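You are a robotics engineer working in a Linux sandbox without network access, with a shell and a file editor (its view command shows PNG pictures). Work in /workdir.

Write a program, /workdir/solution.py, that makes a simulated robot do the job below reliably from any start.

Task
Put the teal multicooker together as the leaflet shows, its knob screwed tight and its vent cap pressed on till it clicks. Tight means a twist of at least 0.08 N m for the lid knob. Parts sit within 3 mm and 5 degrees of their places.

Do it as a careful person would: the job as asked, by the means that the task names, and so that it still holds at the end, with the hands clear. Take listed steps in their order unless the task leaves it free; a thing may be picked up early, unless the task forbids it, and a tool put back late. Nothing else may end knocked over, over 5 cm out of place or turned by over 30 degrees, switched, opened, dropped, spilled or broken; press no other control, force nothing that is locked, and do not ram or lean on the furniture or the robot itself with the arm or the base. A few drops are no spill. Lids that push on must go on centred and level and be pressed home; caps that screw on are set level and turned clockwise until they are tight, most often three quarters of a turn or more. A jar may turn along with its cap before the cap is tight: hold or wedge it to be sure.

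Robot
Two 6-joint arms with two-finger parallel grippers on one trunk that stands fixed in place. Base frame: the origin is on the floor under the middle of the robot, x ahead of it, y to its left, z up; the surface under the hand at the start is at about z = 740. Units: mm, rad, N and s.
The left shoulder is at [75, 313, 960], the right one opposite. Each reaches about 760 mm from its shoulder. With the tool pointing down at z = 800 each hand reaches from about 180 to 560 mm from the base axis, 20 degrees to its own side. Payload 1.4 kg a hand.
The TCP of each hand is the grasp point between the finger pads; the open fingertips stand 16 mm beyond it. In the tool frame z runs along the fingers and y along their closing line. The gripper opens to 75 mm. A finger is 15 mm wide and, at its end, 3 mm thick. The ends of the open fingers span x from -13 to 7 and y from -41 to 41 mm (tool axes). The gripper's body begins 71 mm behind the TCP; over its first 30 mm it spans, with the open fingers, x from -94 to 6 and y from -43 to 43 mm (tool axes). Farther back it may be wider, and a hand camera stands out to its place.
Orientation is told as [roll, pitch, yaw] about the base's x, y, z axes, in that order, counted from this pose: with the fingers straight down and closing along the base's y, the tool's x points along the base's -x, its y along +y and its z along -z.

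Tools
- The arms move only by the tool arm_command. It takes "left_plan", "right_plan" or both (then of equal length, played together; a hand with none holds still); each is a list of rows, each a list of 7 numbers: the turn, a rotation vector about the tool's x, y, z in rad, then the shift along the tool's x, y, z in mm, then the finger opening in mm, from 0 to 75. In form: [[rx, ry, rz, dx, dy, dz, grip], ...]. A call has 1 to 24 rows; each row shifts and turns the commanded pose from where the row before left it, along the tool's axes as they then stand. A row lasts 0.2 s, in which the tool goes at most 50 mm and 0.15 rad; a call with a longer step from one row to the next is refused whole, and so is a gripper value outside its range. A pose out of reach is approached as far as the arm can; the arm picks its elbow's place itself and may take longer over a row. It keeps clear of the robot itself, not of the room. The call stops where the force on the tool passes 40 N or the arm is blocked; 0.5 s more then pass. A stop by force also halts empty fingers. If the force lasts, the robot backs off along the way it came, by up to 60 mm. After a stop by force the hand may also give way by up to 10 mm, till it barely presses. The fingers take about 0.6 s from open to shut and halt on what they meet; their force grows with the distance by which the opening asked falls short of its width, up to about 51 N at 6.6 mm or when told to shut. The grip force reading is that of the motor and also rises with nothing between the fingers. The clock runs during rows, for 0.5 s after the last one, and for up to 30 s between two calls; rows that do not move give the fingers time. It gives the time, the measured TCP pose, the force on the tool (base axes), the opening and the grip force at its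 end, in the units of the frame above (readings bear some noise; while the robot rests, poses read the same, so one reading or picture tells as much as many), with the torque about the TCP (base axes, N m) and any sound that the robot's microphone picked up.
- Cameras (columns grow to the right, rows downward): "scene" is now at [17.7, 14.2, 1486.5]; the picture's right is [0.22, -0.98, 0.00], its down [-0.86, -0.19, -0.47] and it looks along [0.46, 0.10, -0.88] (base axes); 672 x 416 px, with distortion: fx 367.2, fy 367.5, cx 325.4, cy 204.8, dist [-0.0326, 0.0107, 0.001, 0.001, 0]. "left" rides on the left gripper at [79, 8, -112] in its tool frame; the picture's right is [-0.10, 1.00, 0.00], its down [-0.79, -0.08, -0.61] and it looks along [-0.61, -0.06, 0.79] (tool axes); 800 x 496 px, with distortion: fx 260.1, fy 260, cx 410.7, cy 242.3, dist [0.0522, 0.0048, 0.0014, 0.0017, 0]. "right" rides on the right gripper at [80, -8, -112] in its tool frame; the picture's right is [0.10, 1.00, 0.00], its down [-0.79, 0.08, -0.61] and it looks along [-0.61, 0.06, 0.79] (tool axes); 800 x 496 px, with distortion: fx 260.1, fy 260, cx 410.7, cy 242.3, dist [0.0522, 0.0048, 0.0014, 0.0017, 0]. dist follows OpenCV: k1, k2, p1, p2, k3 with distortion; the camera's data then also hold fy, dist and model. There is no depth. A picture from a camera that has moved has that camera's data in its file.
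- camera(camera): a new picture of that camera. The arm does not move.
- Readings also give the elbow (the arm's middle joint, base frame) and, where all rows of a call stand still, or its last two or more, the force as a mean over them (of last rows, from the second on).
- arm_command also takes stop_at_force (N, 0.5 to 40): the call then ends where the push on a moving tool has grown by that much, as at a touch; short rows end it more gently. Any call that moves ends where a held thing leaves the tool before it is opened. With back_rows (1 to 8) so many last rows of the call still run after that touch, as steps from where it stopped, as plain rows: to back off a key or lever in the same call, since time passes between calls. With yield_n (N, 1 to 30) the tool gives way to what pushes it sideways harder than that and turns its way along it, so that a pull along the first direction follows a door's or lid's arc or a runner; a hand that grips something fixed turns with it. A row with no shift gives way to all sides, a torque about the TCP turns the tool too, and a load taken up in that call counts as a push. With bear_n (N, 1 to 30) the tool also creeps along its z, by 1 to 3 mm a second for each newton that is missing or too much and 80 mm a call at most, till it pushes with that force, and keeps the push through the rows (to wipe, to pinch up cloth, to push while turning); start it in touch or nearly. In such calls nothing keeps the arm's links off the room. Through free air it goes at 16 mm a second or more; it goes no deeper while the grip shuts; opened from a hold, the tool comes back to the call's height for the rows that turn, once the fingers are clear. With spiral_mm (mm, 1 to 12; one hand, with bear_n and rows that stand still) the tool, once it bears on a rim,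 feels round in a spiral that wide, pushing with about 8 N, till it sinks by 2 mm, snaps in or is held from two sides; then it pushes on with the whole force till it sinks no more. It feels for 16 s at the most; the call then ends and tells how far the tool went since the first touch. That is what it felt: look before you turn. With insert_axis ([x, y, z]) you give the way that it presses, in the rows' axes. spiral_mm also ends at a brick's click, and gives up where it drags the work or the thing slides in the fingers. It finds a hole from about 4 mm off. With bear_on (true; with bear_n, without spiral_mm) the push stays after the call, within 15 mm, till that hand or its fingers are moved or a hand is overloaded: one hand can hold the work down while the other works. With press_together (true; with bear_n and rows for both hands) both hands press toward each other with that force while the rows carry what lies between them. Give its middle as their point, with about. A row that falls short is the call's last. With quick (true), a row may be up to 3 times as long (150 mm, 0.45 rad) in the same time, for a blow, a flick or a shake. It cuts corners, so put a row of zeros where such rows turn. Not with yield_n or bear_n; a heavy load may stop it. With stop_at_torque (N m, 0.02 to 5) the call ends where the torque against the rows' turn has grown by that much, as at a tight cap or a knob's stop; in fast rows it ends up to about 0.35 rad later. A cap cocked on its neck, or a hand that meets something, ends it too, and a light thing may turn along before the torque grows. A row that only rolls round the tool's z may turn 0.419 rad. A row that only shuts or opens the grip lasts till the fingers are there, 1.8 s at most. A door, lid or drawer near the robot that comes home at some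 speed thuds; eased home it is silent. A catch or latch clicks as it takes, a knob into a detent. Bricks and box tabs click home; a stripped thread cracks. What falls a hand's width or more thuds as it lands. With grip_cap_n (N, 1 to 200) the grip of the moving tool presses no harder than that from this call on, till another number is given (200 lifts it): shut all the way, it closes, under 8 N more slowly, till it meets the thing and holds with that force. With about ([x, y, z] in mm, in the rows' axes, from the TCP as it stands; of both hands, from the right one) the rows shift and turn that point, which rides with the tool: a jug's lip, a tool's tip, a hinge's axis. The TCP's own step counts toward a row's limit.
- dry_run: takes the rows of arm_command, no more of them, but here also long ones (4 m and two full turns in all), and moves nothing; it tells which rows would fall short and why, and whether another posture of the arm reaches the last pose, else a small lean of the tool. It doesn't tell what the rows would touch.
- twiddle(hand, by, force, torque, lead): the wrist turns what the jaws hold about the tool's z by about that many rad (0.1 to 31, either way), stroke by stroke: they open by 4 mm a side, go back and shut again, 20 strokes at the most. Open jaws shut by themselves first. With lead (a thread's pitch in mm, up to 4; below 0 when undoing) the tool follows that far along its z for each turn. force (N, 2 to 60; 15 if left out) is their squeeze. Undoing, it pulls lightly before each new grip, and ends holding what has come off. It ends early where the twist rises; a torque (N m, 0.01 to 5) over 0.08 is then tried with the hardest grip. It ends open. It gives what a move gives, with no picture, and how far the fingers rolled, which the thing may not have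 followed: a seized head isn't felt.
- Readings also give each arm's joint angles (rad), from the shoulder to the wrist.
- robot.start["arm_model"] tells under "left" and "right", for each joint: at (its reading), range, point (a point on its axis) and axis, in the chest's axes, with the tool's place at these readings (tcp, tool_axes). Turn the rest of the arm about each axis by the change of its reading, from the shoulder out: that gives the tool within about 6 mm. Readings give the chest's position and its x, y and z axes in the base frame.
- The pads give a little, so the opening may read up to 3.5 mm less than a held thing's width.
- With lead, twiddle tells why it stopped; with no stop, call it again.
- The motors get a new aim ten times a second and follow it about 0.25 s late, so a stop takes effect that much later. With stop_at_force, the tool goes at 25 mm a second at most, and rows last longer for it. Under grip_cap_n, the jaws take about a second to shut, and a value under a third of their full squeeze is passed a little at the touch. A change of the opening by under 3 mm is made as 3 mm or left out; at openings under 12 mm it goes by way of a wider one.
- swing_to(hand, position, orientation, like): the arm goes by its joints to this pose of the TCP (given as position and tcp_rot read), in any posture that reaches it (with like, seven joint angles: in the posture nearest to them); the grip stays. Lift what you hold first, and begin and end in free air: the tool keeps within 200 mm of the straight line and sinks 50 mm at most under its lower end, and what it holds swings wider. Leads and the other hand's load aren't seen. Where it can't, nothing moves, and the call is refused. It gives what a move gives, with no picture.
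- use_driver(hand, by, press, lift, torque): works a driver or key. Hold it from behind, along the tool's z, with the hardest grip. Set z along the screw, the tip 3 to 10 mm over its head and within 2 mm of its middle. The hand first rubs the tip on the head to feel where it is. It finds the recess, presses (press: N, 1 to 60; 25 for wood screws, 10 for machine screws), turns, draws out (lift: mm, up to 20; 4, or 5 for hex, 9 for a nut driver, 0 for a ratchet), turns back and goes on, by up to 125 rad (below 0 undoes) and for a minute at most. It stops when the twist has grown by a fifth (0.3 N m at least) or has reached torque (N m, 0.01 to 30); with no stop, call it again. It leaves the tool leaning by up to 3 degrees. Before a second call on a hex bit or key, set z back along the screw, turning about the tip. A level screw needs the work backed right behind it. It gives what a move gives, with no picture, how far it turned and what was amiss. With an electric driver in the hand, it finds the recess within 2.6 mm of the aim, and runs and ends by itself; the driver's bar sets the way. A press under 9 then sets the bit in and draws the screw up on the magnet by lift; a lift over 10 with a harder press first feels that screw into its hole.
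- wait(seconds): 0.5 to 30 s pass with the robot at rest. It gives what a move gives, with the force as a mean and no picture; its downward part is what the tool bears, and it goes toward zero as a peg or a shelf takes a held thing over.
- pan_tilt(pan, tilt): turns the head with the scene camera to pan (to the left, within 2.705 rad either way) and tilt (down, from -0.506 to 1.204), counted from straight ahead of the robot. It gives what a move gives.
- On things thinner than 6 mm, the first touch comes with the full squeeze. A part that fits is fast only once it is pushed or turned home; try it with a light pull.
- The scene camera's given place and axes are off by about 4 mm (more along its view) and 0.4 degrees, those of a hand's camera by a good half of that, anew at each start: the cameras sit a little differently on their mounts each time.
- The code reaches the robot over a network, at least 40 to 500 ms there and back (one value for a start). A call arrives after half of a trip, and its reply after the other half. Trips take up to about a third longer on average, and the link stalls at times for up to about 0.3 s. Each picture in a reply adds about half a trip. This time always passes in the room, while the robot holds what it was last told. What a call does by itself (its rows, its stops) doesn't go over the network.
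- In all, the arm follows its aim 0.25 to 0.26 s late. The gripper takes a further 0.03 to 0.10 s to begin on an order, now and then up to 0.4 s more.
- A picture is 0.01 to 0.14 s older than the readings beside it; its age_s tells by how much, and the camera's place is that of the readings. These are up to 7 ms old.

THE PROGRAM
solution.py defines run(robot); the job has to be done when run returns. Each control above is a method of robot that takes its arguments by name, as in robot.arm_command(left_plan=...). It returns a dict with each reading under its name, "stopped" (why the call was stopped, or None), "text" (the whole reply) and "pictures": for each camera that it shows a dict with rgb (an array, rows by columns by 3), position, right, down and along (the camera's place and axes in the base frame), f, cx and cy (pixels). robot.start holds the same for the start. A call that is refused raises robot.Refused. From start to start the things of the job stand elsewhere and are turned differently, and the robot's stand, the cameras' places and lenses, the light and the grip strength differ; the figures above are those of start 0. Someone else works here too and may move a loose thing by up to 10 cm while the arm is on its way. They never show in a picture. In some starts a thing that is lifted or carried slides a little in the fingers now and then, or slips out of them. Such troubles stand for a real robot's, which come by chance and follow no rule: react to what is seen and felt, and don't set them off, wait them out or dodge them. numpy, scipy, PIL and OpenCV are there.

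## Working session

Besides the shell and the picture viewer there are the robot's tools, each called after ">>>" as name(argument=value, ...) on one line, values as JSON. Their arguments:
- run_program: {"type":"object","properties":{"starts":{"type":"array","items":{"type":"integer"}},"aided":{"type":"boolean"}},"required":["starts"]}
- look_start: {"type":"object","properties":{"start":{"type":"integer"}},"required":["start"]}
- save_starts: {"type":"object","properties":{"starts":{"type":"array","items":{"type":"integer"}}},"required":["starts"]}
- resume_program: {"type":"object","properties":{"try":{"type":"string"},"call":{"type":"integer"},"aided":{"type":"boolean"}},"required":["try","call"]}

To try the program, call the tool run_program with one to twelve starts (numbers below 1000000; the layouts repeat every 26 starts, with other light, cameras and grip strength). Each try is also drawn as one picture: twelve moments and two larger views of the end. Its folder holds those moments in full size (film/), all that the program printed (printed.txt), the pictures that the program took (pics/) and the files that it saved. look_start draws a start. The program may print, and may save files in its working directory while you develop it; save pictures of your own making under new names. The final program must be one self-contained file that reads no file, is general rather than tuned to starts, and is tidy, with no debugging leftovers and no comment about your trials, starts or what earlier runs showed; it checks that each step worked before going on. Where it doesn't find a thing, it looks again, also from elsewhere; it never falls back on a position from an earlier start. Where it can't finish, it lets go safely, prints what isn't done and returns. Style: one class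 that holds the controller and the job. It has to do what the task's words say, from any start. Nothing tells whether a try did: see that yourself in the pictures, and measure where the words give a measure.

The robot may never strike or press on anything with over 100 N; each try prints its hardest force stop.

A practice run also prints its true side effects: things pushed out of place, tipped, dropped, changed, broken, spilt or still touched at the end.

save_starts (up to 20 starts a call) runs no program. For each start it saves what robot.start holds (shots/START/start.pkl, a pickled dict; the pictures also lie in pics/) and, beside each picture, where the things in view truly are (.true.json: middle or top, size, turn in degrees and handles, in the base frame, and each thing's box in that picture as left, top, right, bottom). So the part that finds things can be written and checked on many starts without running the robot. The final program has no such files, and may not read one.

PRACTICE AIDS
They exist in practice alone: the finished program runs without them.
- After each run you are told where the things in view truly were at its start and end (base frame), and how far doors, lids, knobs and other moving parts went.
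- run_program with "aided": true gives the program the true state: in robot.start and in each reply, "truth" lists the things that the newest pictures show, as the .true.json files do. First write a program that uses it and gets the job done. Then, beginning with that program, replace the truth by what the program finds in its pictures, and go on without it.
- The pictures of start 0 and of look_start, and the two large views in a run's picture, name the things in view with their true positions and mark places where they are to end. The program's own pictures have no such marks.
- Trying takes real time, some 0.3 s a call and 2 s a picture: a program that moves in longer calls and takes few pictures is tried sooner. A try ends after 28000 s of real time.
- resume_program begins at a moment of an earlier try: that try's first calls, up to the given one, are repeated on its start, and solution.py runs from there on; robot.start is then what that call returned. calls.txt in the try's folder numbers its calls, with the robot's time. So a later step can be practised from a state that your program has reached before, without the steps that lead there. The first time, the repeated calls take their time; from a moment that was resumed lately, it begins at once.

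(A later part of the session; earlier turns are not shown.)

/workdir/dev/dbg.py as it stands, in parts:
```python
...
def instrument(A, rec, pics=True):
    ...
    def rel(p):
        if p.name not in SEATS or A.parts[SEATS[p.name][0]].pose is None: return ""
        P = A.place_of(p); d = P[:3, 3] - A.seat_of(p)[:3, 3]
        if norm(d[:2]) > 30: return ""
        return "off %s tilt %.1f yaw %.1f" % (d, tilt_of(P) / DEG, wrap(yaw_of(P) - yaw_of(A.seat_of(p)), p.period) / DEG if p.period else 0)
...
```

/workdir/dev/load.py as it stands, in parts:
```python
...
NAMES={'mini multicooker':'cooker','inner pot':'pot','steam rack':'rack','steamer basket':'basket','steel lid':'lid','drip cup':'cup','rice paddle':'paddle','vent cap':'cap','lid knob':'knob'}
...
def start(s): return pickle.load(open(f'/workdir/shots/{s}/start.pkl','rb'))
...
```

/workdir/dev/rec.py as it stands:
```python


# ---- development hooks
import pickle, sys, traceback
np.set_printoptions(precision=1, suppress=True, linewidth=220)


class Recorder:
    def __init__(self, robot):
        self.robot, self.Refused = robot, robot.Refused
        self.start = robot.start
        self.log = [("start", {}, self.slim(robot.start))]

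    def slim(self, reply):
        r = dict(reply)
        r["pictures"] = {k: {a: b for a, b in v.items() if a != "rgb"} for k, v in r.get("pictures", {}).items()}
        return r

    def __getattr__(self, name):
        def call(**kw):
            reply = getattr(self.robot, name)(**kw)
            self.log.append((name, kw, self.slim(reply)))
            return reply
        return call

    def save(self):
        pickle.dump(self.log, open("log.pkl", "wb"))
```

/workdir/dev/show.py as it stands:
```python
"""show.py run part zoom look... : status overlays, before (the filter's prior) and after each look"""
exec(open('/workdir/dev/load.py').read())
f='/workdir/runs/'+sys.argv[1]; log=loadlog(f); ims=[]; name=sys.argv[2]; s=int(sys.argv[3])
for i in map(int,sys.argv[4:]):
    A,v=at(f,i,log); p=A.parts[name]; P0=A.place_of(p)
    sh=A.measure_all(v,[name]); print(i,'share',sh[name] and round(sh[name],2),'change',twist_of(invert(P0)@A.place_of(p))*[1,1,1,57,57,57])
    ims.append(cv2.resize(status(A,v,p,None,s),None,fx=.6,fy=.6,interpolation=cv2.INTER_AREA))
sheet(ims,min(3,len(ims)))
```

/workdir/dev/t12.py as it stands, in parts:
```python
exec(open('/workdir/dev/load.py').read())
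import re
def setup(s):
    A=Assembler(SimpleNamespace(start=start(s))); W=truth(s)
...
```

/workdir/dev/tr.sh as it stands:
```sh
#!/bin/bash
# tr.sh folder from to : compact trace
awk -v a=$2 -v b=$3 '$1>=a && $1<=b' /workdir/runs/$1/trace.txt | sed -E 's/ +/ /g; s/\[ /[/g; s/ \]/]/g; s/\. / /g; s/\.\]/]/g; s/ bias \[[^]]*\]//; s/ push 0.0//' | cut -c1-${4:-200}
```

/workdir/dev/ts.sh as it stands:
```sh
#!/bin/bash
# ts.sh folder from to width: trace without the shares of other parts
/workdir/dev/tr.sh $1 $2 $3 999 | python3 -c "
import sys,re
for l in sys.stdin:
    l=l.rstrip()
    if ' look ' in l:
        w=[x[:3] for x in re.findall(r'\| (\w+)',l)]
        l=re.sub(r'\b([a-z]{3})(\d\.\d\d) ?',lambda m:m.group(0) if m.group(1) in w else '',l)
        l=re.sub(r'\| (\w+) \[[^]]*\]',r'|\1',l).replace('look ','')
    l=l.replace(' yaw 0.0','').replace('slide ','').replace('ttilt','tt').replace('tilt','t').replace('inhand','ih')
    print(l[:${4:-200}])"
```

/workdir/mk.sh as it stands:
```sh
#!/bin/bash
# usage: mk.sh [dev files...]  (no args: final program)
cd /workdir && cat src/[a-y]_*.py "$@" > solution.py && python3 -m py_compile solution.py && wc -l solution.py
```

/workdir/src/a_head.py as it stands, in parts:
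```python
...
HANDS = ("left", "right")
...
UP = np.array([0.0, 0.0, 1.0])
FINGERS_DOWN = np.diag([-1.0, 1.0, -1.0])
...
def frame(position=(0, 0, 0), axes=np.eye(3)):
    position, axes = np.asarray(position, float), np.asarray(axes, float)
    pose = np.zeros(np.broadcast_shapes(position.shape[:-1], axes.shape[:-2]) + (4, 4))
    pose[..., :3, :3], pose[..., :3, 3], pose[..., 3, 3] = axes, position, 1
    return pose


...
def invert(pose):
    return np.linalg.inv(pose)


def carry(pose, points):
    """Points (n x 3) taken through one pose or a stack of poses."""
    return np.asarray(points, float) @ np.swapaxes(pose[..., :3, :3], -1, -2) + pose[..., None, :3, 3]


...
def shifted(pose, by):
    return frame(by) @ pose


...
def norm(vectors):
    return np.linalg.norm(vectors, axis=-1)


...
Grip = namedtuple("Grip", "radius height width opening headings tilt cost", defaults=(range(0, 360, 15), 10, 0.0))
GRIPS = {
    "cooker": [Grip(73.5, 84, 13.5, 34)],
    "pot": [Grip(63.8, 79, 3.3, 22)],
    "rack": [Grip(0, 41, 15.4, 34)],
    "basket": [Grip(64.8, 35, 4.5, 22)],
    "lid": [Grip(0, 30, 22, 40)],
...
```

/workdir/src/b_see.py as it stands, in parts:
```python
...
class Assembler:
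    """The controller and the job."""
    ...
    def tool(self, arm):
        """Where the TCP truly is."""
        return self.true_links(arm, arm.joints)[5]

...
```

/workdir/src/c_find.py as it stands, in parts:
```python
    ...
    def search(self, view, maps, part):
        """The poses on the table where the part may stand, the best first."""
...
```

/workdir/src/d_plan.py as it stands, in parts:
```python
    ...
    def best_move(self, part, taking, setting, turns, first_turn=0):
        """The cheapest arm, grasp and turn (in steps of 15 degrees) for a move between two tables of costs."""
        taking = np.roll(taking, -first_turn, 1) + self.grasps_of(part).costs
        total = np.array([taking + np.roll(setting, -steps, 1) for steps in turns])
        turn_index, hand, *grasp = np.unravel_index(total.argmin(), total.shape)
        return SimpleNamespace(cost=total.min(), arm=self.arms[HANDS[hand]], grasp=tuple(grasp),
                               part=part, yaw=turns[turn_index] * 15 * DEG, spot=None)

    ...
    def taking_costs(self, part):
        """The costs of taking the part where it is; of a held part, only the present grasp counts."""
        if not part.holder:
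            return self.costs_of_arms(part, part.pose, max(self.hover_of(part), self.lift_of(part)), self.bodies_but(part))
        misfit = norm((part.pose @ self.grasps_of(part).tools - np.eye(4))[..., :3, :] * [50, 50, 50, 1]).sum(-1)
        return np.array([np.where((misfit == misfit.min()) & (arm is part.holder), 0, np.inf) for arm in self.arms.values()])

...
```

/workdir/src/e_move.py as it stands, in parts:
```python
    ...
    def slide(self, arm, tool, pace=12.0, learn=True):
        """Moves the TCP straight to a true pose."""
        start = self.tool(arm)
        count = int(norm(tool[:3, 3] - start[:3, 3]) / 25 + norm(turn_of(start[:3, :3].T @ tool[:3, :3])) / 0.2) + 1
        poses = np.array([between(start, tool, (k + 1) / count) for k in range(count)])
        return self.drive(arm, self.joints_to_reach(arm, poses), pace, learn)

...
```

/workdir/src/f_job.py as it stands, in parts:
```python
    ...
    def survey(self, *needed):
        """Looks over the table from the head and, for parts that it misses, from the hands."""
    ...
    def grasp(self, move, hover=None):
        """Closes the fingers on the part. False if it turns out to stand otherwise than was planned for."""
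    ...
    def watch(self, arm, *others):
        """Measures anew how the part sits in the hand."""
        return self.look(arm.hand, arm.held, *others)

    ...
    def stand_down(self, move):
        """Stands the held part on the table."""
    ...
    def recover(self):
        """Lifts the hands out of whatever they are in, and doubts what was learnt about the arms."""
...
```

```bash
cd /workdir && python3 dev/show.py 021_start10 pot 2 40 45; python3 - <<'EOF'
exec(open('/workdir/dev/load.py').read())
log=pickle.load(open('/workdir/runs/021_start6/log.pkl','rb'))
for i in (12,14,27,59,61,98,100):
    n,kw,r=log[i]; h='left' if 'left_plan' in kw else 'right'
    print(i,h,len(kw[h+'_plan']),'rows; gap',r[h+'_finger_gap'],'force',r[h+'_grasp_force'],'z',r[h+'_position'][2],r.get('heard'),[(t['name'][-4:],t['centre'],t.get('tilt')) for t in r.get('truth',[]) if t['name'] in('inner pot','steam rack')])
for s in (1,2,4,7,8,9):
    log=pickle.load(open('/workdir/runs/020_start%d/log.pkl'%s,'rb'))
    print(s,[r[h+'_grasp_force'] for n,kw,r in log for h in HANDS if h+'_plan' in kw and kw[h+'_plan'][0][6]==0][:40:8])
EOF
```

```text
40 share 0.49 change [-0.1 -0.2  0.   0.   0.   0. ]
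45 share 0.45 change [-0.  -0.1  0.   0.   0.  -0. ]
12 left 2 rows; gap 2.9 force 57.6 z 828.4 None [(' pot', [312.0, 353.0, 783.0], 1), ('rack', [538.0, -189.0, 765.0], 0)]
14 left 3 rows; gap 0.0 force 44.9 z 849.1 None [(' pot', [308.0, 352.0, 782.0], 0), ('rack', [538.0, -189.0, 765.0], 0)]
27 left 2 rows; gap 2.9 force 57.1 z 846.0 None [(' pot', [307.0, 352.0, 802.0], 1), ('rack', [538.0, -189.0, 765.0], 0)]
59 right 2 rows; gap 14.6 force 58.1 z 796.7 None [(' pot', [397.0, 52.0, 822.0], 0), ('rack', [538.0, -188.0, 765.0], 0)]
61 right 3 rows; gap 14.6 force 57.9 z 808.7 None [(' pot', [397.0, 52.0, 822.0], 0), ('rack', [533.0, -189.0, 776.0], 1)]
98 left 2 rows; gap 14.8 force 57.9 z 840.7 None [(' pot', [397.0, 52.0, 822.0], 0), ('rack', [395.0, 52.0, 809.0], 0)]
100 left 9 rows; gap 0.0 force 44.3 z 934.3 None [(' pot', [397.0, 52.0, 822.0], 0), ('rack', [396.0, 56.0, 809.0], 0)]
1 [52.8, 53.0, 53.4, 52.7, 52.9]
2 [53.8, 53.9, 53.6, 53.9, 54.3]
4 [50.6, 51.3, 51.2, 51.3, 51.0]
7 [51.5, 51.5, 51.1, 51.6, 51.5]
8 [50.1, 50.2, 49.6, 50.2, 49.8]
9 [53.5, 53.1, 52.9, 52.9, 52.9]
```

View /workdir/v.png

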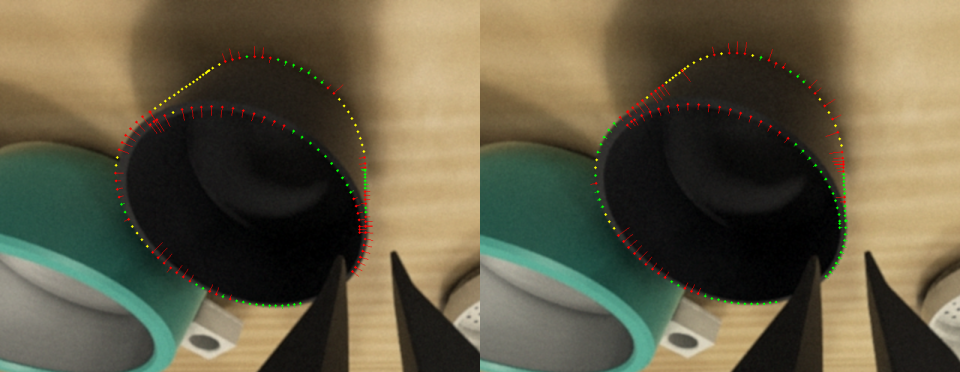

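```bash
cd /workdir && cat > dev/events.py <<'EOF'
"""events.py folders: true jumps of things that no hand held, and slides in the hand"""
exec(open('/workdir/dev/load.py').read())
for f in sys.argv[1:]:
    log=pickle.load(open(f+'/log.pkl','rb')); last={}; out=[]; shut={h:False for h in HANDS}; rel={}
    for i,(n,kw,r) in enumerate(log):
        was=dict(shut)
        for h in HANDS:
            if h+'_plan' in kw: shut[h]=kw[h+'_plan'][0][6]==0
        if r.get('stopped'): out.append('%d:STOP'%i)
        if 'left_position' in r: tcp={h:frame(r[h+'_position'],Rotation.from_euler('xyz',r[h+'_tcp_rot']).as_matrix()@FINGERS_DOWN) for h in HANDS}
        for t in r.get('truth',[]):
            if t['name'] not in NAMES: continue
            m=NAMES[t['name']]; c=np.array(t['centre']); near=[h for h in HANDS if norm(tcp[h][:3,3]-c)<(130 if m in('cooker','pot','basket') else 75)]
            if m in last and norm(c-last[m][0])>5 and not any((shut[h] or was[h]) and h in near+last[m][1] for h in HANDS): out.append('%d-%d:%s%s'%(last[m][2],i,m,(c-last[m][0]).astype(int)))
            for h in near:
                if shut[h] and was[h]:
                    p=carry(invert(tcp[h]),[c])[0]
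                    if (m,h) in rel and rel[m,h][1]==i-1 and norm(c-last[m][0])>8 and 4.5<norm(p-rel[m,h][0])<25 and norm(p-rel[m,h][0])<.5*norm(c-last[m][0]): out.append('%d:slide %s%s t%s'%(i,m,(p-rel[m,h][0]).round().astype(int),t.get('tilt')))
                    rel[m,h]=(p,i)
            last[m]=(c,near,i)
    print(os.path.basename(f),' '.join(out)[:420])
EOF
python3 dev/events.py runs/018* runs/02[01]*
```

```text
018_start0 17:slide pot[-7 -3  0] t0 86:slide basket[-1 -7  1] t1 122:slide lid[-5  7 -5] t1 199:slide knob[ 4  0 -5] t1 385:slide cap[ 5 -2 -1] t0 405:slide cup[  2 -16   0] t1
020_start1 83:slide rack[ 5 -8  0] t1 189:slide lid[-1  0 -8] t1 232:slide cap[ 1 -5  1] t1 284:slide knob[  7 -18   0] t1 447:slide cap[ 5  1 -1] t0 480:slide cup[-2 -6 -3] t1
020_start10 23:slide pot[-1  8  3] t1 59:slide rack[-6 -6  4] t1 113:slide basket[-4 18  3] t1 156:slide lid[ -2 -15   0] t1 212:slide cap[ 3 -4  3] t0
020_start2 18:slide pot[3 5 0] t1 89:slide basket[-2  5  0] t0 132:slide lid[-8 -1  0] t9 163:slide cap[ 0 -7 -3] t1 400:slide cup[0 6 1] t1 401:slide cup[3 5 1] t1 426:slide cup[2 3 4] t1 465:slide paddle[ 7  5 -2] t1
020_start4 78:slide rack[ 5 -4  2] t1 194:slide cap[ 7 -6  1] t0 254:slide knob[ 7 -7  0] t1
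020_start6 16:slide pot[-1 24  8] t1 53:slide rack[  3 -11   0] t1 91:slide basket[4 9 2] t0 130:slide lid[  2 -19   2] t1 165:slide cap[  0 -15  -6] t1 219:slide knob[  3 -17   0] t0 367:slide cap[ 6  8 -6] t0 380:slide cap[-6  5  4] t0 405:slide cup[ 7 11 -2] t0 433:STOP
020_start7 76:slide rack[-2  5  3] t1 153:slide lid[-5  0  1] t8 184:slide cap[-2  6  3] t0 236:slide knob[-3  4  3] t1
020_start8 17:slide pot[ 9 -8 -1] t0 99:slide basket[ 5 -7 -1] t0 140:slide lid[-3  6 -3] t1 494:slide cup[11 -1 -1] t18 495:slide cup[-1 -5  0] t1 534:slide paddle[  2 -20   0] t1 562:slide paddle[ 1  6 -3] t1
020_start9 20:slide pot[ 4 -2 -1] t1 53:slide rack[-3 18  6] t0 93:slide basket[ 6  7 -1] t0 132:slide lid[-14   1   2] t1 161:slide lid[-5  2  0] t0 192:slide cap[-9 14  7] t0 248:slide knob[-9  0 -1] t1 445:slide cup[ 1 -1 -5] t1 479:slide paddle[8 1 1] t0
021_start10 19:slide cooker[ 2 -3  5] t1 24:slide cooker[-20   4   1] t1
021_start6 14:STOP 29:slide pot[ 1 23  6] t1 64:slide rack[  4 -10  -1] t2 100:STOP
```

```bash
cd /workdir && python3 - <<'EOF'
s=open('dev/events.py').read()
a=s.index("            for h in near:"); b=s.index("            last[m]=")
s=s[:a]+s[b:]
s=s.replace("    print(os.path","""    first=None
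    for l in open(f+'/trace.txt'):
        if 'fingers 0 ' in l: first=None
        k=re.search(r'\\| (\\w+) [^|]*inhand \\[([^]]*)\\] \\[([^]]*)\\]',l)
        if k:
            x=np.array((k[2]+' '+k[3]).split(),float)
            if first is not None and (norm(x[:3]-first[:3])>2 or norm(x[3:]-first[3:])>2): out.append('%s:%s%s'%(l.split()[0],k[1],(x-first).round().astype(int)))
            first=x
    print(os.path""").replace("for f in sys","import re\nfor f in sys")
open('dev/events.py','w').write(s)
EOF
python3 dev/events.py runs/018* runs/02[01]*
```

```text
018_start0 445:paddle[-5  0  7 -2 -5 -3]
020_start1 
020_start10 
020_start2 
020_start4 
020_start6 433:STOP
020_start7 109:basket[ 4 -1 13  1 -1  0]
020_start8 
020_start9 
021_start10 
021_start6 14:STOP 100:STOP
```

```bash
cd /workdir && dev/ts.sh 018_start0 438 458 190 | sed -E 's/\|cooker.*//'; dev/ts.sh 020_start7 104 114 190| sed -E 's/\|cooker.*//'
```

```text
438 l miss [-3.8 -0.4 -8.4]
439 l miss [-2.7 -0.1 -4.1]
440 l miss [-0.9 0.3 -0.4]
441 left pad0.77 |paddle ih [78.4 0.2 84] [1.6 -0.1 1.8] ERR [6.5 3.4 -0.4] tt 0 dyaw -3
441 INSERT paddle
444 travel left [16.7 98.2 64.5 142.4 240 -132.9]
445 left coo0.64 pad0.91 |paddle off [14.1 -3.2 52.4] t 4.6 yaw 3.6 ih [73 -0.1 90.7] [-0.5 -4.8 -0.8] ERR [8.4 -0.7 2] tt 5 dyaw 1 
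446 l miss [-0.4 0.5 -0.2] off [-0.4 0.5 33.1] t 0.3 yaw -0.1
447 left coo0.74 pad0.93 |paddle off [-0.1 2.2 32.6] t 0.2 yaw -0.2 ih [73 0.1 90.7] [-0.3 -4.9 -0.3] ERR [7.9 0.2 1.4] tt 0 dyaw 0 
448 l miss [0.5 0 3.1] off [0.5 0 32.7] t 0.4 yaw -0.1
449 l miss [1.2 -0.3 1] off [1.2 -0.3 29.3] t 0.4 yaw -0.0
450 l miss [0.4 0.2 -1.3] off [0.4 0.2 26.5] t 0.2 yaw -0.1
451 l miss [-0.2 -0.3 -0.4] off [-0.2 -0.3 17.9] t 0.1 yaw -0.1
452 l miss [-0.7 -0.2 2.7] off [-0.7 -0.2 5.6] t 0.1 yaw -0.1
453 l miss [-0.8 -0.8 7.2] off [-0.8 -0.8 2.2] t 0.1 yaw 0.1
454 l miss [-0.6 0 6.7] push -2.5 off [-0.6 0 1.7] t 0.2 yaw 0.3
455 l miss [-0.3 -0.6 0.7] push -0.0 off [-0.9 -0.5 2.4] t 0.3 yaw 0.4
456 left coo0.78 pad0.87 |paddle off [0.6 1 2.3] t 0.1 yaw 0.4 ih [73 0.1 90.7] [-0.2 -4.9 -0.2] ERR [7.7 0.7 1.2] tt 0 dyaw -0 
456 LETGO
457 fingers 18 18.1
104 l miss [0.1 -0.4 -0.5] push -0.0
105 fingers 0 3.5
106 left bas0.84 |basket ih [6.5 65.4 39.7] [-1.4 0 0.4] ERR [-2.6 3.7 -0.2] tt 2
107 l miss [-4.1 1.1 -8.1] push 0.7
108 l miss [-0.6 0.6 -2.2] push 0.7
109 left bas0.83 |basket ih [10.3 64.8 52.8] [-0.2 -0.9 0] ERR [-1.8 3.8 0.6] tt 1
109 INSERT basket
110 travel left [84.3 21.7 173.4 94.5 157.3 3.8]
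111 left coo0.64 bas0.89 pot0.57 |basket off [1.9 -1.6 43.9] t 0.6 ih [10.2 65 52.9] [-0.4 -1 0.1] ERR [-1.3 2 1.7] tt 1 
112 l miss [1.5 0.2 2.9] push 0.7 off [1.5 0.2 28.9] t 0.6
113 left coo0.58 bas0.87 pot0.54 |basket off [1.6 -1.6 29.5] t 0.5 ih [10.2 65 52.9] [-0.4 -1.1 0.1] ERR [-0.6 2.1 1.3] tt 1 
114 l miss [0.2 -0.8 1.1] push 0.7 off [0.2 -0.8 27.6] t 0.4
```

```bash
cd /workdir && cat > dev/p12.py <<'EOF'


def run(robot):
    rec = Recorder(robot)
    GRIPS["rack"] = [Grip(0, 23, 15.4, 34)]
    A = Assembler(rec); instrument(A, rec, pics=False)
    A.call("pan_tilt", pan=0.05, tilt=1.0)
    rack = A.parts["rack"]; out = []
    def depth():
        t = [t for t in rec.log[-1][2]["truth"] if t["name"] == "steam rack"]
        return "%.0f/%d" % (A.tool(arm)[2, 3] - t[0]["centre"][2] - d0, t[0]["tilt"]) if t else "?"
    for k in range(14):
        try:
            if k == 0 or rack.pose is None: A.survey(rack)
            t = A.taking_costs(rack); move = A.best_move(rack, t, t, [0]); arm = move.arm
            move.spot = rack.pose
            o = ""
            A.grasp(move, hover=25); d0 = 0; d0 = float(depth().split("/")[0]); T = A.tool(arm)
            for up in (8, 25, 60, 150):
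                A.slide(arm, shifted(T, up * UP)); o += " " + depth()
            A.slide(arm, shifted(T, (-60, 80, 150))); o += " " + depth()
            A.slide(arm, shifted(T, 60 * UP)); o += " " + depth()
            A.watch(arm); A.stand_down(move)
        except Setback as e:
            o += " " + str(e)[4:20]; A.recover()
        print(k, o)
    rec.save()
EOF
./mk.sh dev/rec.py dev/dbg.py dev/p12.py
```

```text
1901 solution.py
```

>>> run_program(starts=[6,7], aided=true)

```text
start 6: the program ran to its end; ended at 503 s after 346 calls; force stops 0; side effects: none; picture: runs/022_start6/film.png
truly, at the start (base frame, mm): mini multicooker middle [396.0, 50.0, 792.0], turned -58.0 degrees; inner pot middle [310.0, 351.0, 782.0], turned -176.0 degrees; steam rack middle [538.0, -189.0, 765.0], turned -101.0 degrees; steamer basket middle [557.0, 305.0, 763.0], turned 92.0 degrees; steel lid middle [410.0, -375.0, 763.0], turned -128.0 degrees; drip cup middle [428.0, 472.0, 766.0], turned -67.0 degrees; rice paddle middle [613.0, 99.0, 807.0], turned 126.0 degrees; vent cap middle [432.0, -159.0, 749.0], turned 140.0 degrees; lid knob middle [591.0, -329.0, 755.0], turned 128.0 degrees; rice cooker cord middle [604.0, 688.0, 922.0]
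truly, at the end (base frame, mm): mini multicooker middle [396.0, 50.0, 792.0], turned -58.0 degrees; inner pot middle [310.0, 351.0, 782.0], turned -176.0 degrees; steam rack middle [539.0, -180.0, 765.0], turned -108.0 degrees; steamer basket middle [557.0, 305.0, 763.0], turned 92.0 degrees; steel lid middle [410.0, -375.0, 763.0], turned -128.0 degrees; drip cup middle [428.0, 472.0, 766.0], turned -67.0 degrees; rice paddle middle [613.0, 99.0, 807.0], turned 126.0 degrees; vent cap middle [432.0, -159.0, 749.0], turned 140.0 degrees; lid knob middle [591.0, -329.0, 755.0], turned 128.0 degrees; leaflet middle [736.0, -220.0, 873.0], turned 90.0 degrees; pepper sauce bottle middle [960.0, -180.0, 799.0], turned 102.0 degrees
0  1/1 1/0 0/1 1/0 1/1 -0/1
1  1/0 1/1 1/0 1/0 0/0 0/0
2  1/0 1/2 2/0 1/0 0/0 1/0
3  1/0 2/1 2/1 1/0 0/0 1/1
4  2/0 2/2 2/1 2/0 1/0 0/1
5  1/1 1/1 1/0 1/0 0/0 -0/0
6  0/0 1/2 1/0 1/0 -0/0 0/0
7  1/1 2/1 1/1 1/0 -0/0 1/1
8  0/1 1/1 1/1 0/0 -1/0 0/0
9  1/0 1/2 2/0 2/0 0/0 0/1
10  1/0 2/1 1/1 1/0 -1/0 0/0
11  1/0 1/2 1/0 1/0 0/0 1/0
12  0/1 1/1 2/1 1/1 -0/0 3/2
13  1/1 1/1 1/1 1/0 0/0 0/0

start 7: the program ran to its end; ended at 422 s after 351 calls; force stops 0; side effects: none; picture: runs/022_start7/film.png
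truly, at the start (base frame, mm): mini multicooker middle [464.0, 65.0, 792.0], turned 5.0 degrees; inner pot middle [362.0, 343.0, 782.0], turned 99.0 degrees; steam rack middle [541.0, -244.0, 765.0], turned -86.0 degrees; steamer basket middle [538.0, 285.0, 763.0], turned -96.0 degrees; steel lid middle [351.0, -169.0, 763.0], turned 27.0 degrees; drip cup middle [579.0, 417.0, 766.0], turned 154.0 degrees; rice paddle middle [494.0, 432.0, 807.0], turned -149.0 degrees; vent cap middle [379.0, -333.0, 749.0], turned -29.0 degrees; lid knob middle [482.0, -101.0, 755.0], turned -20.0 degrees; rice cooker cord middle [604.0, 688.0, 922.0]
truly, at the end (base frame, mm): mini multicooker middle [464.0, 65.0, 792.0], turned 5.0 degrees; inner pot middle [362.0, 343.0, 782.0], turned 99.0 degrees; steam rack middle [540.0, -231.0, 765.0], turned -88.0 degrees; steamer basket middle [538.0, 285.0, 763.0], turned -96.0 degrees; steel lid middle [351.0, -169.0, 763.0], turned 27.0 degrees; drip cup middle [579.0, 417.0, 766.0], turned 154.0 degrees; rice paddle middle [494.0, 432.0, 807.0], turned -149.0 degrees; vent cap middle [379.0, -333.0, 749.0], turned -29.0 degrees; lid knob middle [482.0, -101.0, 755.0], turned -20.0 degrees; leaflet middle [736.0, -220.0, 873.0], turned 90.0 degrees; pepper sauce bottle middle [960.0, -180.0, 799.0], turned 102.0 degrees
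0  -0/1 -0/0 0/2 0/1 1/2 -1/1
1  1/0 0/1 0/1 0/0 1/0 -0/0
2  0/0 18/0 19/1 18/1 18/1 18/2
3  1/1 -0/1 -0/1 -0/0 -0/0 -1/1
4  1/1 0/1 -0/0 -0/0 -1/0 -1/1
5  1/1 0/1 1/0 1/0 -0/0 -0/1
6  0/1 1/1 1/1 0/0 0/0 1/1
7  0/1 -0/1 1/1 0/0 -1/0 3/1
8  0/0 0/1 1/1 -0/0 -1/0 -1/1
9  0/0 2/1 1/1 2/0 -0/0 -0/1
10  -0/1 0/1 1/1 1/0 -1/0 -0/1
11  1/1 0/1 1/0 1/0 -1/0 -0/1
12  0/1 0/1 0/0 1/0 -1/0 -0/1
13  -0/1 1/1 0/0 0/0 -1/0 6/0
```

```bash
cd /workdir && python3 - <<'EOF'
import re,glob,collections,numpy as np
S=collections.defaultdict(list)
for f in glob.glob('runs/020*/trace.txt')+glob.glob('runs/018*/trace.txt')+glob.glob('runs/021*/trace.txt'):
    for l in open(f):
        if ' look ' not in l: continue
        cam='scene' if 'look scene' in l else 'hand'
        sh=dict(re.findall(r'\b([a-z]{3})(\d\.\d\d)',l.split('|')[0]))
        if cam=='scene':
            for k,v in sh.items(): S['scene',k].append(float(v))
        else:
            for seg in l.split('|')[1:]:
                n=seg.split()[0][:3]
                if n in sh: S['held' if 'inhand' in seg else 'hand',n].append(float(sh[n]))
for cam in ('scene','hand','held'):
    print(cam,' '.join('%s[%.2f %.2f %.2f]'%(k[1],min(v),np.percentile(v,5),np.median(v)) for k,v in sorted(S.items()) if k[0]==cam))
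EOF
python3 - <<'EOF'
exec(open('/workdir/dev/load.py').read())
A=Assembler(SimpleNamespace(start=start(0))); print(A.arms['left'].limits.T, A.arms['left'].zeros)
EOF
```

```text
scene bas[0.75 0.80 0.87] cap[0.84 0.85 0.89] coo[0.63 0.67 0.77] cup[0.76 0.98 0.99] kno[0.99 0.99 1.00] lid[0.71 0.78 0.86] pad[0.59 0.62 0.85] pot[0.62 0.77 0.92] rac[0.66 0.80 0.97]
hand bas[0.66 0.70 0.93] cap[0.58 0.78 0.96] coo[0.15 0.54 0.73] cup[0.59 0.65 0.80] kno[0.76 0.86 0.93] lid[0.54 0.69 0.88] pad[0.35 0.42 0.79] pot[0.34 0.43 0.71] rac[0.60 0.65 0.93]
held bas[0.60 0.65 0.86] cap[0.32 0.72 0.87] coo[0.73 0.73 0.79] cup[0.50 0.59 0.76] kno[0.74 0.83 0.91] lid[0.58 0.66 0.77] pad[0.67 0.73 0.86] pot[0.47 0.54 0.70] rac[0.55 0.76 0.89]
[[-2.6 -1.5  0.  -1.5  0.  -2.1]
 [ 3.   2.1  3.1  1.5  3.1  2.1]] [-0.  -0.   0.2 -0.2  1.6 -0. ]
```

```bash
cd /workdir; ls; wc -l src/*.py; cat mk.sh; cat src/a_head.py
```

```text
__pycache__
dev
layouts.txt
m0.png
m1.png
m2.png
mk.sh
pics
runs
shots
solution.py
src
start0
tab.py
v.png
  290 src/a_head.py
  567 src/b_see.py
  135 src/c_find.py
  281 src/d_plan.py
  122 src/e_move.py
  383 src/f_job.py
 1778 total
#!/bin/bash
# usage: mk.sh [dev files...]  (no args: final program)
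cd /workdir && cat src/[a-y]_*.py "$@" > solution.py && python3 -m py_compile solution.py && wc -l solution.py
"""Puts the mini multicooker together in the order of its leaflet.

Every part is a small solid model. The models are fitted to the edges in the
pictures, and one Kalman filter holds the parts' poses together with the errors
of the arms and cameras, so the arms are calibrated as they work. Grasps and
paths are planned on the same models. Units are mm, rad and N; poses are 4 x 4
matrices, and a part's origin is the middle of its underside.
"""
import itertools
from collections import namedtuple
from functools import partial
from types import SimpleNamespace

import cv2
import numpy as np
from scipy.spatial import ConvexHull
from scipy.spatial.transform import Rotation

HANDS = ("left", "right")
TABLE_Z, TABLE_WIDTH = 740.0, 1045.0
DEG = np.pi / 180
UP = np.array([0.0, 0.0, 1.0])
FINGERS_DOWN = np.diag([-1.0, 1.0, -1.0])


# ------------------------------------------------------------------ poses

def turn(vector):
    """The matrix of a rotation vector, or of each in an array of them."""
    return Rotation.from_rotvec(np.nan_to_num(np.reshape(vector, (-1, 3)))).as_matrix().reshape(np.shape(vector) + (3,))


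def turn_of(matrix):
    return Rotation.from_matrix(matrix).as_rotvec()


def frame(position=(0, 0, 0), axes=np.eye(3)):
    position, axes = np.asarray(position, float), np.asarray(axes, float)
    pose = np.zeros(np.broadcast_shapes(position.shape[:-1], axes.shape[:-2]) + (4, 4))
    pose[..., :3, :3], pose[..., :3, 3], pose[..., 3, 3] = axes, position, 1
    return pose


def upright(position, yaw=0.0):
    return frame(position, turn(np.multiply.outer(yaw, UP)))


def invert(pose):
    return np.linalg.inv(pose)


def carry(pose, points):
    """Points (n x 3) taken through one pose or a stack of poses."""
    return np.asarray(points, float) @ np.swapaxes(pose[..., :3, :3], -1, -2) + pose[..., None, :3, 3]


def twist(six):
    return frame(six[:3], turn(six[3:]))


def twist_of(pose):
    return np.r_[pose[:3, 3], turn_of(pose[:3, :3])]


def adjoint(pose):
    """Takes a twist in the pose's own axes into the frame in which the pose is told."""
    axes = pose[:3, :3]
    return np.block([[axes, np.cross(pose[:3, 3], axes.T).T], [np.zeros((3, 3)), axes]])


def shifted(pose, by):
    return frame(by) @ pose


def between(start, end, share):
    step = turn_of(start[:3, :3].T @ end[:3, :3])
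    return frame(start[:3, 3] + share * (end[:3, 3] - start[:3, 3]), start[:3, :3] @ turn(share * step))


def along(corners, shares):
    """Points on the line through the corners (rows), from share 0 at the first to 1 at the last."""
    return np.array([np.interp(shares, np.linspace(0, 1, len(corners)), column) for column in corners.T]).T


def yaw_of(pose):
    return np.arctan2(pose[1, 0] - pose[0, 1], pose[0, 0] + pose[1, 1])


def tilt_of(pose):
    return np.arccos(np.clip(pose[2, 2], -1, 1))


def wrap(angle, period=2 * np.pi):
    return (angle + period / 2) % period - period / 2


def norm(vectors):
    return np.linalg.norm(vectors, axis=-1)


# ----------------------------------------------------------------- solids

WOOD, TEAL, RED, BLACK, WHITE, STEEL, GREY, SHADE, ROBOT = range(9)
COLOURS = np.array([[217, 184, 128], [80, 145, 128], [160, 45, 30], [35, 34, 32], [205, 195, 175],
                    [170, 163, 150], [92, 84, 72], [108, 102, 94], [35, 34, 32]], float)


def lathe(*profile, x=0.0):
    """A turned solid about an upright axis; each (r, z, colour) starts a stretch of its profile."""
    return [("cone", x, *a[:2], *b[:2], a[2]) for a, b in zip(profile, profile[1:])]


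def hull(corners, colour, lines=()):
    planes = np.unique(ConvexHull(corners).equations.round(6), axis=0)
    return [("hull", planes, colour, np.array(corners, float), list(lines))]


def prism(outline, low, high, colour, axis=0):
    """A convex outline, drawn out along an axis."""
    ends = [[np.insert(np.array(corner, float), axis, level) for corner in outline] for level in (low, high)]
    lines = [(end[i - 1], end[i]) for end in ends for i in range(len(outline))]
    return hull(ends[0] + ends[1], colour, lines + (list(zip(*ends)) if len(outline) <= 8 else []))


def box(x0, x1, y0, y1, z0, z1, colour):
    return prism([(y0, z0), (y1, z0), (y1, z1), (y0, z1)], x0, x1, colour)


def solid(pieces):
    cones = np.array([p[1:] for p in pieces if p[0] == "cone"], float).reshape(-1, 6)
    hulls = [p[1:] for p in pieces if p[0] == "hull"]
    rings = np.unique(np.vstack([cones[:, :3], cones[:, [0, 3, 4]]]), axis=0)
    around = np.arange(24) * 15 * DEG
    corners = np.vstack([h[2] for h in hulls] + [
        np.c_[x + r * np.cos(around), r * np.sin(around), np.full(24, z)] for x, r, z in rings])
    middle = (corners.min(0) + corners.max(0)) / 2
    return SimpleNamespace(
        cones=cones, hulls=[h[:2] for h in hulls], rings=rings[rings[:, 1] > 0], corners=corners,
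        lines=np.array([line for h in hulls for line in h[3]], float).reshape(-1, 2, 3),
        middle=middle, size=norm(corners - middle).max() + 1, height=corners[:, 2].max(),
        radius=norm(corners[:, :2]).max())


def first_hit(shape, eye, rays):
    """How far each unit ray from the eye runs till it meets the solid, and the colour there."""
    depth, colour = np.full(len(rays), np.inf), np.full(len(rays), WOOD)
    near = np.flatnonzero(norm(np.cross(rays, shape.middle - eye)) < shape.size)
    if not len(near):
        return depth, colour
    rays, found, colours = rays[near], [], []
    with np.errstate(all="ignore"):
        x, r0, z0, r1, z1, paint = shape.cones.T
        dr, dz = r1 - r0, z1 - z0
        u, v, w = rays.T[:, :, None]
        lift = dz * r0 + dr * (eye[2] - z0)
        a = dz ** 2 * (u * u + v * v) - (dr * w) ** 2
        b = dz ** 2 * ((eye[0] - x) * u + eye[1] * v) - lift * dr * w
        c = dz ** 2 * ((eye[0] - x) ** 2 + eye[1] ** 2) - lift ** 2
        root = np.sqrt(np.where(dz == 0, 0, b * b - a * c))
        for t in ((-b - root) / a, (-b + root) / a):
            r, z = np.hypot(eye[0] - x + t * u, eye[1] + t * v), eye[2] + t * w
            share = np.where(dz == 0, (r - r0) / dr, (z - z0) / dz)
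            found.append(np.where((share >= 0) & (share <= 1) & (t > 0), t, np.inf))
            colours.extend(paint)
        for planes, paint in shape.hulls:
            slope = rays @ planes[:, :3].T
            t = -(planes[:, :3] @ eye + planes[:, 3]) / slope
            enter, leave = np.where(slope < 0, t, 0).max(1), np.where(slope >= 0, t, np.inf).min(1)
            found.append(np.where((enter < leave) & (enter > 0), enter, np.inf)[:, None])
            colours.append(paint)
    found = np.hstack(found)
    depth[near], colour[near] = found.min(1), np.array(colours)[found.argmin(1)]
    return depth, colour


def distance_to(shape, points):
    """Distance of points from the solid's surface."""
    x, r0, z0, r1, z1, _ = shape.cones.T
    r = np.hypot(points[..., :1] - x, points[..., 1:2]) - r0
    z = points[..., 2:] - z0
    share = np.clip((r * (r1 - r0) + z * (z1 - z0)) / ((r1 - r0) ** 2 + (z1 - z0) ** 2), 0, 1)
    gap = np.hypot(r - share * (r1 - r0), z - share * (z1 - z0)).min(-1, initial=np.inf)
    for planes, _ in shape.hulls:
        over = points @ planes[:, :3].T + planes[:, 3]
        gap = np.minimum(gap, norm(np.maximum(over, 0)) if len(planes) == 6 else over.max(-1))
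    return gap


def outline_points(shape, eye, spacing):
    """Points, with their directions, on all that may show as an edge from the eye."""
    points, directions, lines = [], [], list(shape.lines)
    for x, r, z in shape.rings:
        count = int(np.clip(2 * np.pi * r / spacing, 10, 90))
        angle = np.arctan2(eye[1], eye[0] - x) + np.arange(count) * 2 * np.pi / count
        points.append(np.c_[x + r * np.cos(angle), r * np.sin(angle), np.full(count, z)])
        directions.append(np.c_[-np.sin(angle), np.cos(angle), np.zeros(count)])
    for x, r0, z0, r1, z1, _ in shape.cones:
        if abs(z1 - z0) > max(4, abs(r1 - r0)):
            grazing = (r0 + (r1 - r0) * (eye[2] - z0) / (z1 - z0)) / np.hypot(eye[0] - x, eye[1])
            for side in (-1, 1) if abs(grazing) < 1 else ():
                angle = np.arctan2(eye[1], eye[0] - x) + side * np.arccos(grazing)
                lines.append(np.array([[x + r * np.cos(angle), r * np.sin(angle), z]
                                       for r, z in ((r0, z0), (r1, z1))]))
    for start, end in lines:
        length = norm(end - start)
        count = int(min(length / spacing + 0.7, 16))
        points.append(start + np.outer((np.arange(count) + 0.5) / max(count, 1), end - start))
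        directions.append(np.tile((end - start) / length, (count, 1)))
    return np.vstack(points), np.vstack(directions)


HOLDER_X, HOLDER_TOP, VENT_X, VENT_TOP = 104.0, 60.0, 43.1, 28.7
BLADE = [(8.5, 74), (19, 91), (22.3, 101), (22, 111), (20, 123), (16, 130), (9, 134.3)]
CUP = np.array([(1, -0.85), (1, 0.85), (0.85, 1), (-0.85, 1), (-1, 0.85), (-1, -0.85), (-0.85, -1), (0.85, -1)])
LID = lathe((0, 0, STEEL), (61, 0, STEEL), (61, 7, STEEL), (69, 7, STEEL), (69, 9.6, STEEL), (42, 16, STEEL),
            (11, 18, BLACK), (11, 34, BLACK), (2.9, 34, STEEL), (2.9, 46, STEEL), (0, 46))
CAP = [(0, 0, RED), (10, 0, RED), (10, 16, RED), (8.5, 17.7, RED), (0, 17.7, RED)]
KNOB = [(0, 0, BLACK), (11, 0, BLACK), (11, 16, BLACK), (16.7, 16, BLACK), (16.7, 26.4, BLACK), (14.1, 29.9, BLACK),
        (0, 29.9, BLACK)]
CAP_ON_LID = lathe(*[(r, z + 18, colour) for r, z, colour in CAP], x=VENT_X)
KNOB_ON_LID = lathe(*[(r, z + 34, colour) for r, z, colour in KNOB[1:]])
SHAPES = {
    "cooker": solid(
        lathe((79.8, 4, TEAL), (79.8, 102.7, TEAL), (77.7, 104.8, TEAL), (66.6, 104.8, TEAL), (66.6, 101.2, STEEL),
              (66.6, 38, STEEL), (0, 38))
        + box(-125, -77, -21, 21, 30, HOLDER_TOP, WHITE) + box(77, 125, -21, 21, 30, HOLDER_TOP, WHITE)
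        + box(-HOLDER_X - 15.9, -HOLDER_X + 15.9, -15.9, 15.9, HOLDER_TOP - 0.1, HOLDER_TOP + 0.1, SHADE)
        + lathe((14, HOLDER_TOP + 0.1, SHADE), (0, HOLDER_TOP + 0.1), x=HOLDER_X)
        + box(-27.5, 27.5, -85, -74, 22, 62, WHITE)),
    "pot": solid(lathe((0, 0, BLACK), (64, 0, BLACK), (65.5, 3, BLACK), (65.5, 85, BLACK), (62.2, 85, BLACK),
                       (62.2, 4, BLACK), (0, 4))),
    "rack": solid(lathe((0, 9, STEEL), (57.6, 9, STEEL), (57.6, 11.4, STEEL), (7.9, 11.4, BLACK),
                        (7.9, 49, BLACK), (0, 49))),
    "basket": solid(lathe((0, 0, WHITE), (56, 0, WHITE), (60, 17, WHITE), (67, 18, WHITE), (67, 46, WHITE),
                          (62.5, 46, WHITE), (62.5, 22, WHITE), (53, 4, WHITE), (0, 4))),
    "lid": solid(LID + lathe((4.6, 15, GREY), (4.6, VENT_TOP - 1, STEEL), (2.6, VENT_TOP, BLACK), (0, VENT_TOP),
                             x=VENT_X)),
    "cap": solid(lathe(*CAP)),
    "knob": solid(lathe(*KNOB)),
    "cup": solid(prism(14.9 * CUP, 0, 52, GREY, axis=2) + prism(13.1 * CUP, 51.9, 52.1, BLACK, axis=2)),
    "paddle": solid(lathe((0, 0, WHITE), (12.9, 0, WHITE), (12.9, 21, WHITE), (8.3, 74, WHITE), (0, 74))
                    + prism(BLADE + [(-y, z) for y, z in reversed(BLADE)], -1.7, 1.7, WHITE)),
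}
# The lid once each of these has become a part of it.
LID_WITH = {"cap": solid(LID + CAP_ON_LID), "knob": solid(LID[:-3] + CAP_ON_LID + KNOB_ON_LID)}
# The turn after which a part looks the same again; 0 for a round one.
PERIODS = {"cooker": 360 * DEG, "lid": 360 * DEG, "cup": 90 * DEG, "paddle": 180 * DEG}

# The finger on the tool's +y side, with its pad at y = 0: sections (z, back edge, thickness), the solid
# between them, and the two edges of it that the hand camera sees.
SECTIONS = [(16.5, -8, 2.6), (-12, -28, 8.5), (-40, -60, 22), (-70, -92, 27)]
FINGER = solid([piece for pair in zip(SECTIONS, SECTIONS[1:]) for piece in hull(
    [(x, y, z) for z, back, thick in pair for x in (7.5, back) for y in (-0.3, thick)], ROBOT)])
FINGER_EDGES = [((6.5, 2.9, 12), (6.5, 7.1, -10)), ((-10.5, 0.4, 12), (-29.7, 0.4, -16))]
RAIL = solid(box(-92, 9, -62, 62, -95, -60, ROBOT))

# How a part is held: the pads' middle at this distance from its axis and height, the width between the
# fingers, their opening around it, the hand's headings in the part's frame and its best tilt (degrees), and a
# surcharge.
Grip = namedtuple("Grip", "radius height width opening headings tilt cost", defaults=(range(0, 360, 15), 10, 0.0))
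GRIPS = {
    "cooker": [Grip(73.5, 84, 13.5, 34)],
    "pot": [Grip(63.8, 79, 3.3, 22)],
    "rack": [Grip(0, 41, 15.4, 34)],
    "basket": [Grip(64.8, 35, 4.5, 22)],
    "lid": [Grip(0, 30, 22, 40)],
    "cap": [Grip(0, 13, 20, 38)],
    "knob": [Grip(0, 23, 33, 52)],
    "cup": [Grip(0, 44, 29.6, 46, (0, 90, 180, 270), 35)],
    "paddle": [Grip(0, 112, 3.5, 26, (90, 270)), Grip(0, 112, 3.5, 44, (60, 75, 105, 120, 240, 255, 285, 300), cost=12.0)],
}
LID_BY_KNOB = [Grip(0, 57, 33, 52)]
PAD = np.array([-1.0, 0.0, 9.0])
WEIGHTS = {"cooker": 9.0, "pot": 1.5, "rack": 0.5, "basket": 0.7, "lid": 1.0}

# The leaflet's parts in their order: the part that each goes on, its place there, its height above that place
# where it meets the rim or pin that takes it, and where it comes to rest if it isn't pressed or screwed.
Seat = namedtuple("Seat", "under place entry proud", defaults=(0.0,))
SEATS = {
    "pot": Seat("cooker", (0, 0, 39.5), 65.3),
    "rack": Seat("pot", (0, 0, 4), 81),
    "basket": Seat("pot", (0, 0, 67), 18),
    "lid": Seat("basket", (0, 0, 39), 7),
    "cap": Seat("lid", (VENT_X, 0, 18), 10.7, 1.0),
    "knob": Seat("lid", (0, 0, 34), 12, 4.0),
    "cup": Seat("cooker", (-HOLDER_X, 0, 34.7), 25.3),
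    "paddle": Seat("cooker", (HOLDER_X, 0, 34.7), 25.3),
}
KNOB_PITCH = 1.0
KNOB_HEIGHT = sum(SEATS[name].place[2] for name in ("pot", "basket", "lid", "knob"))
```

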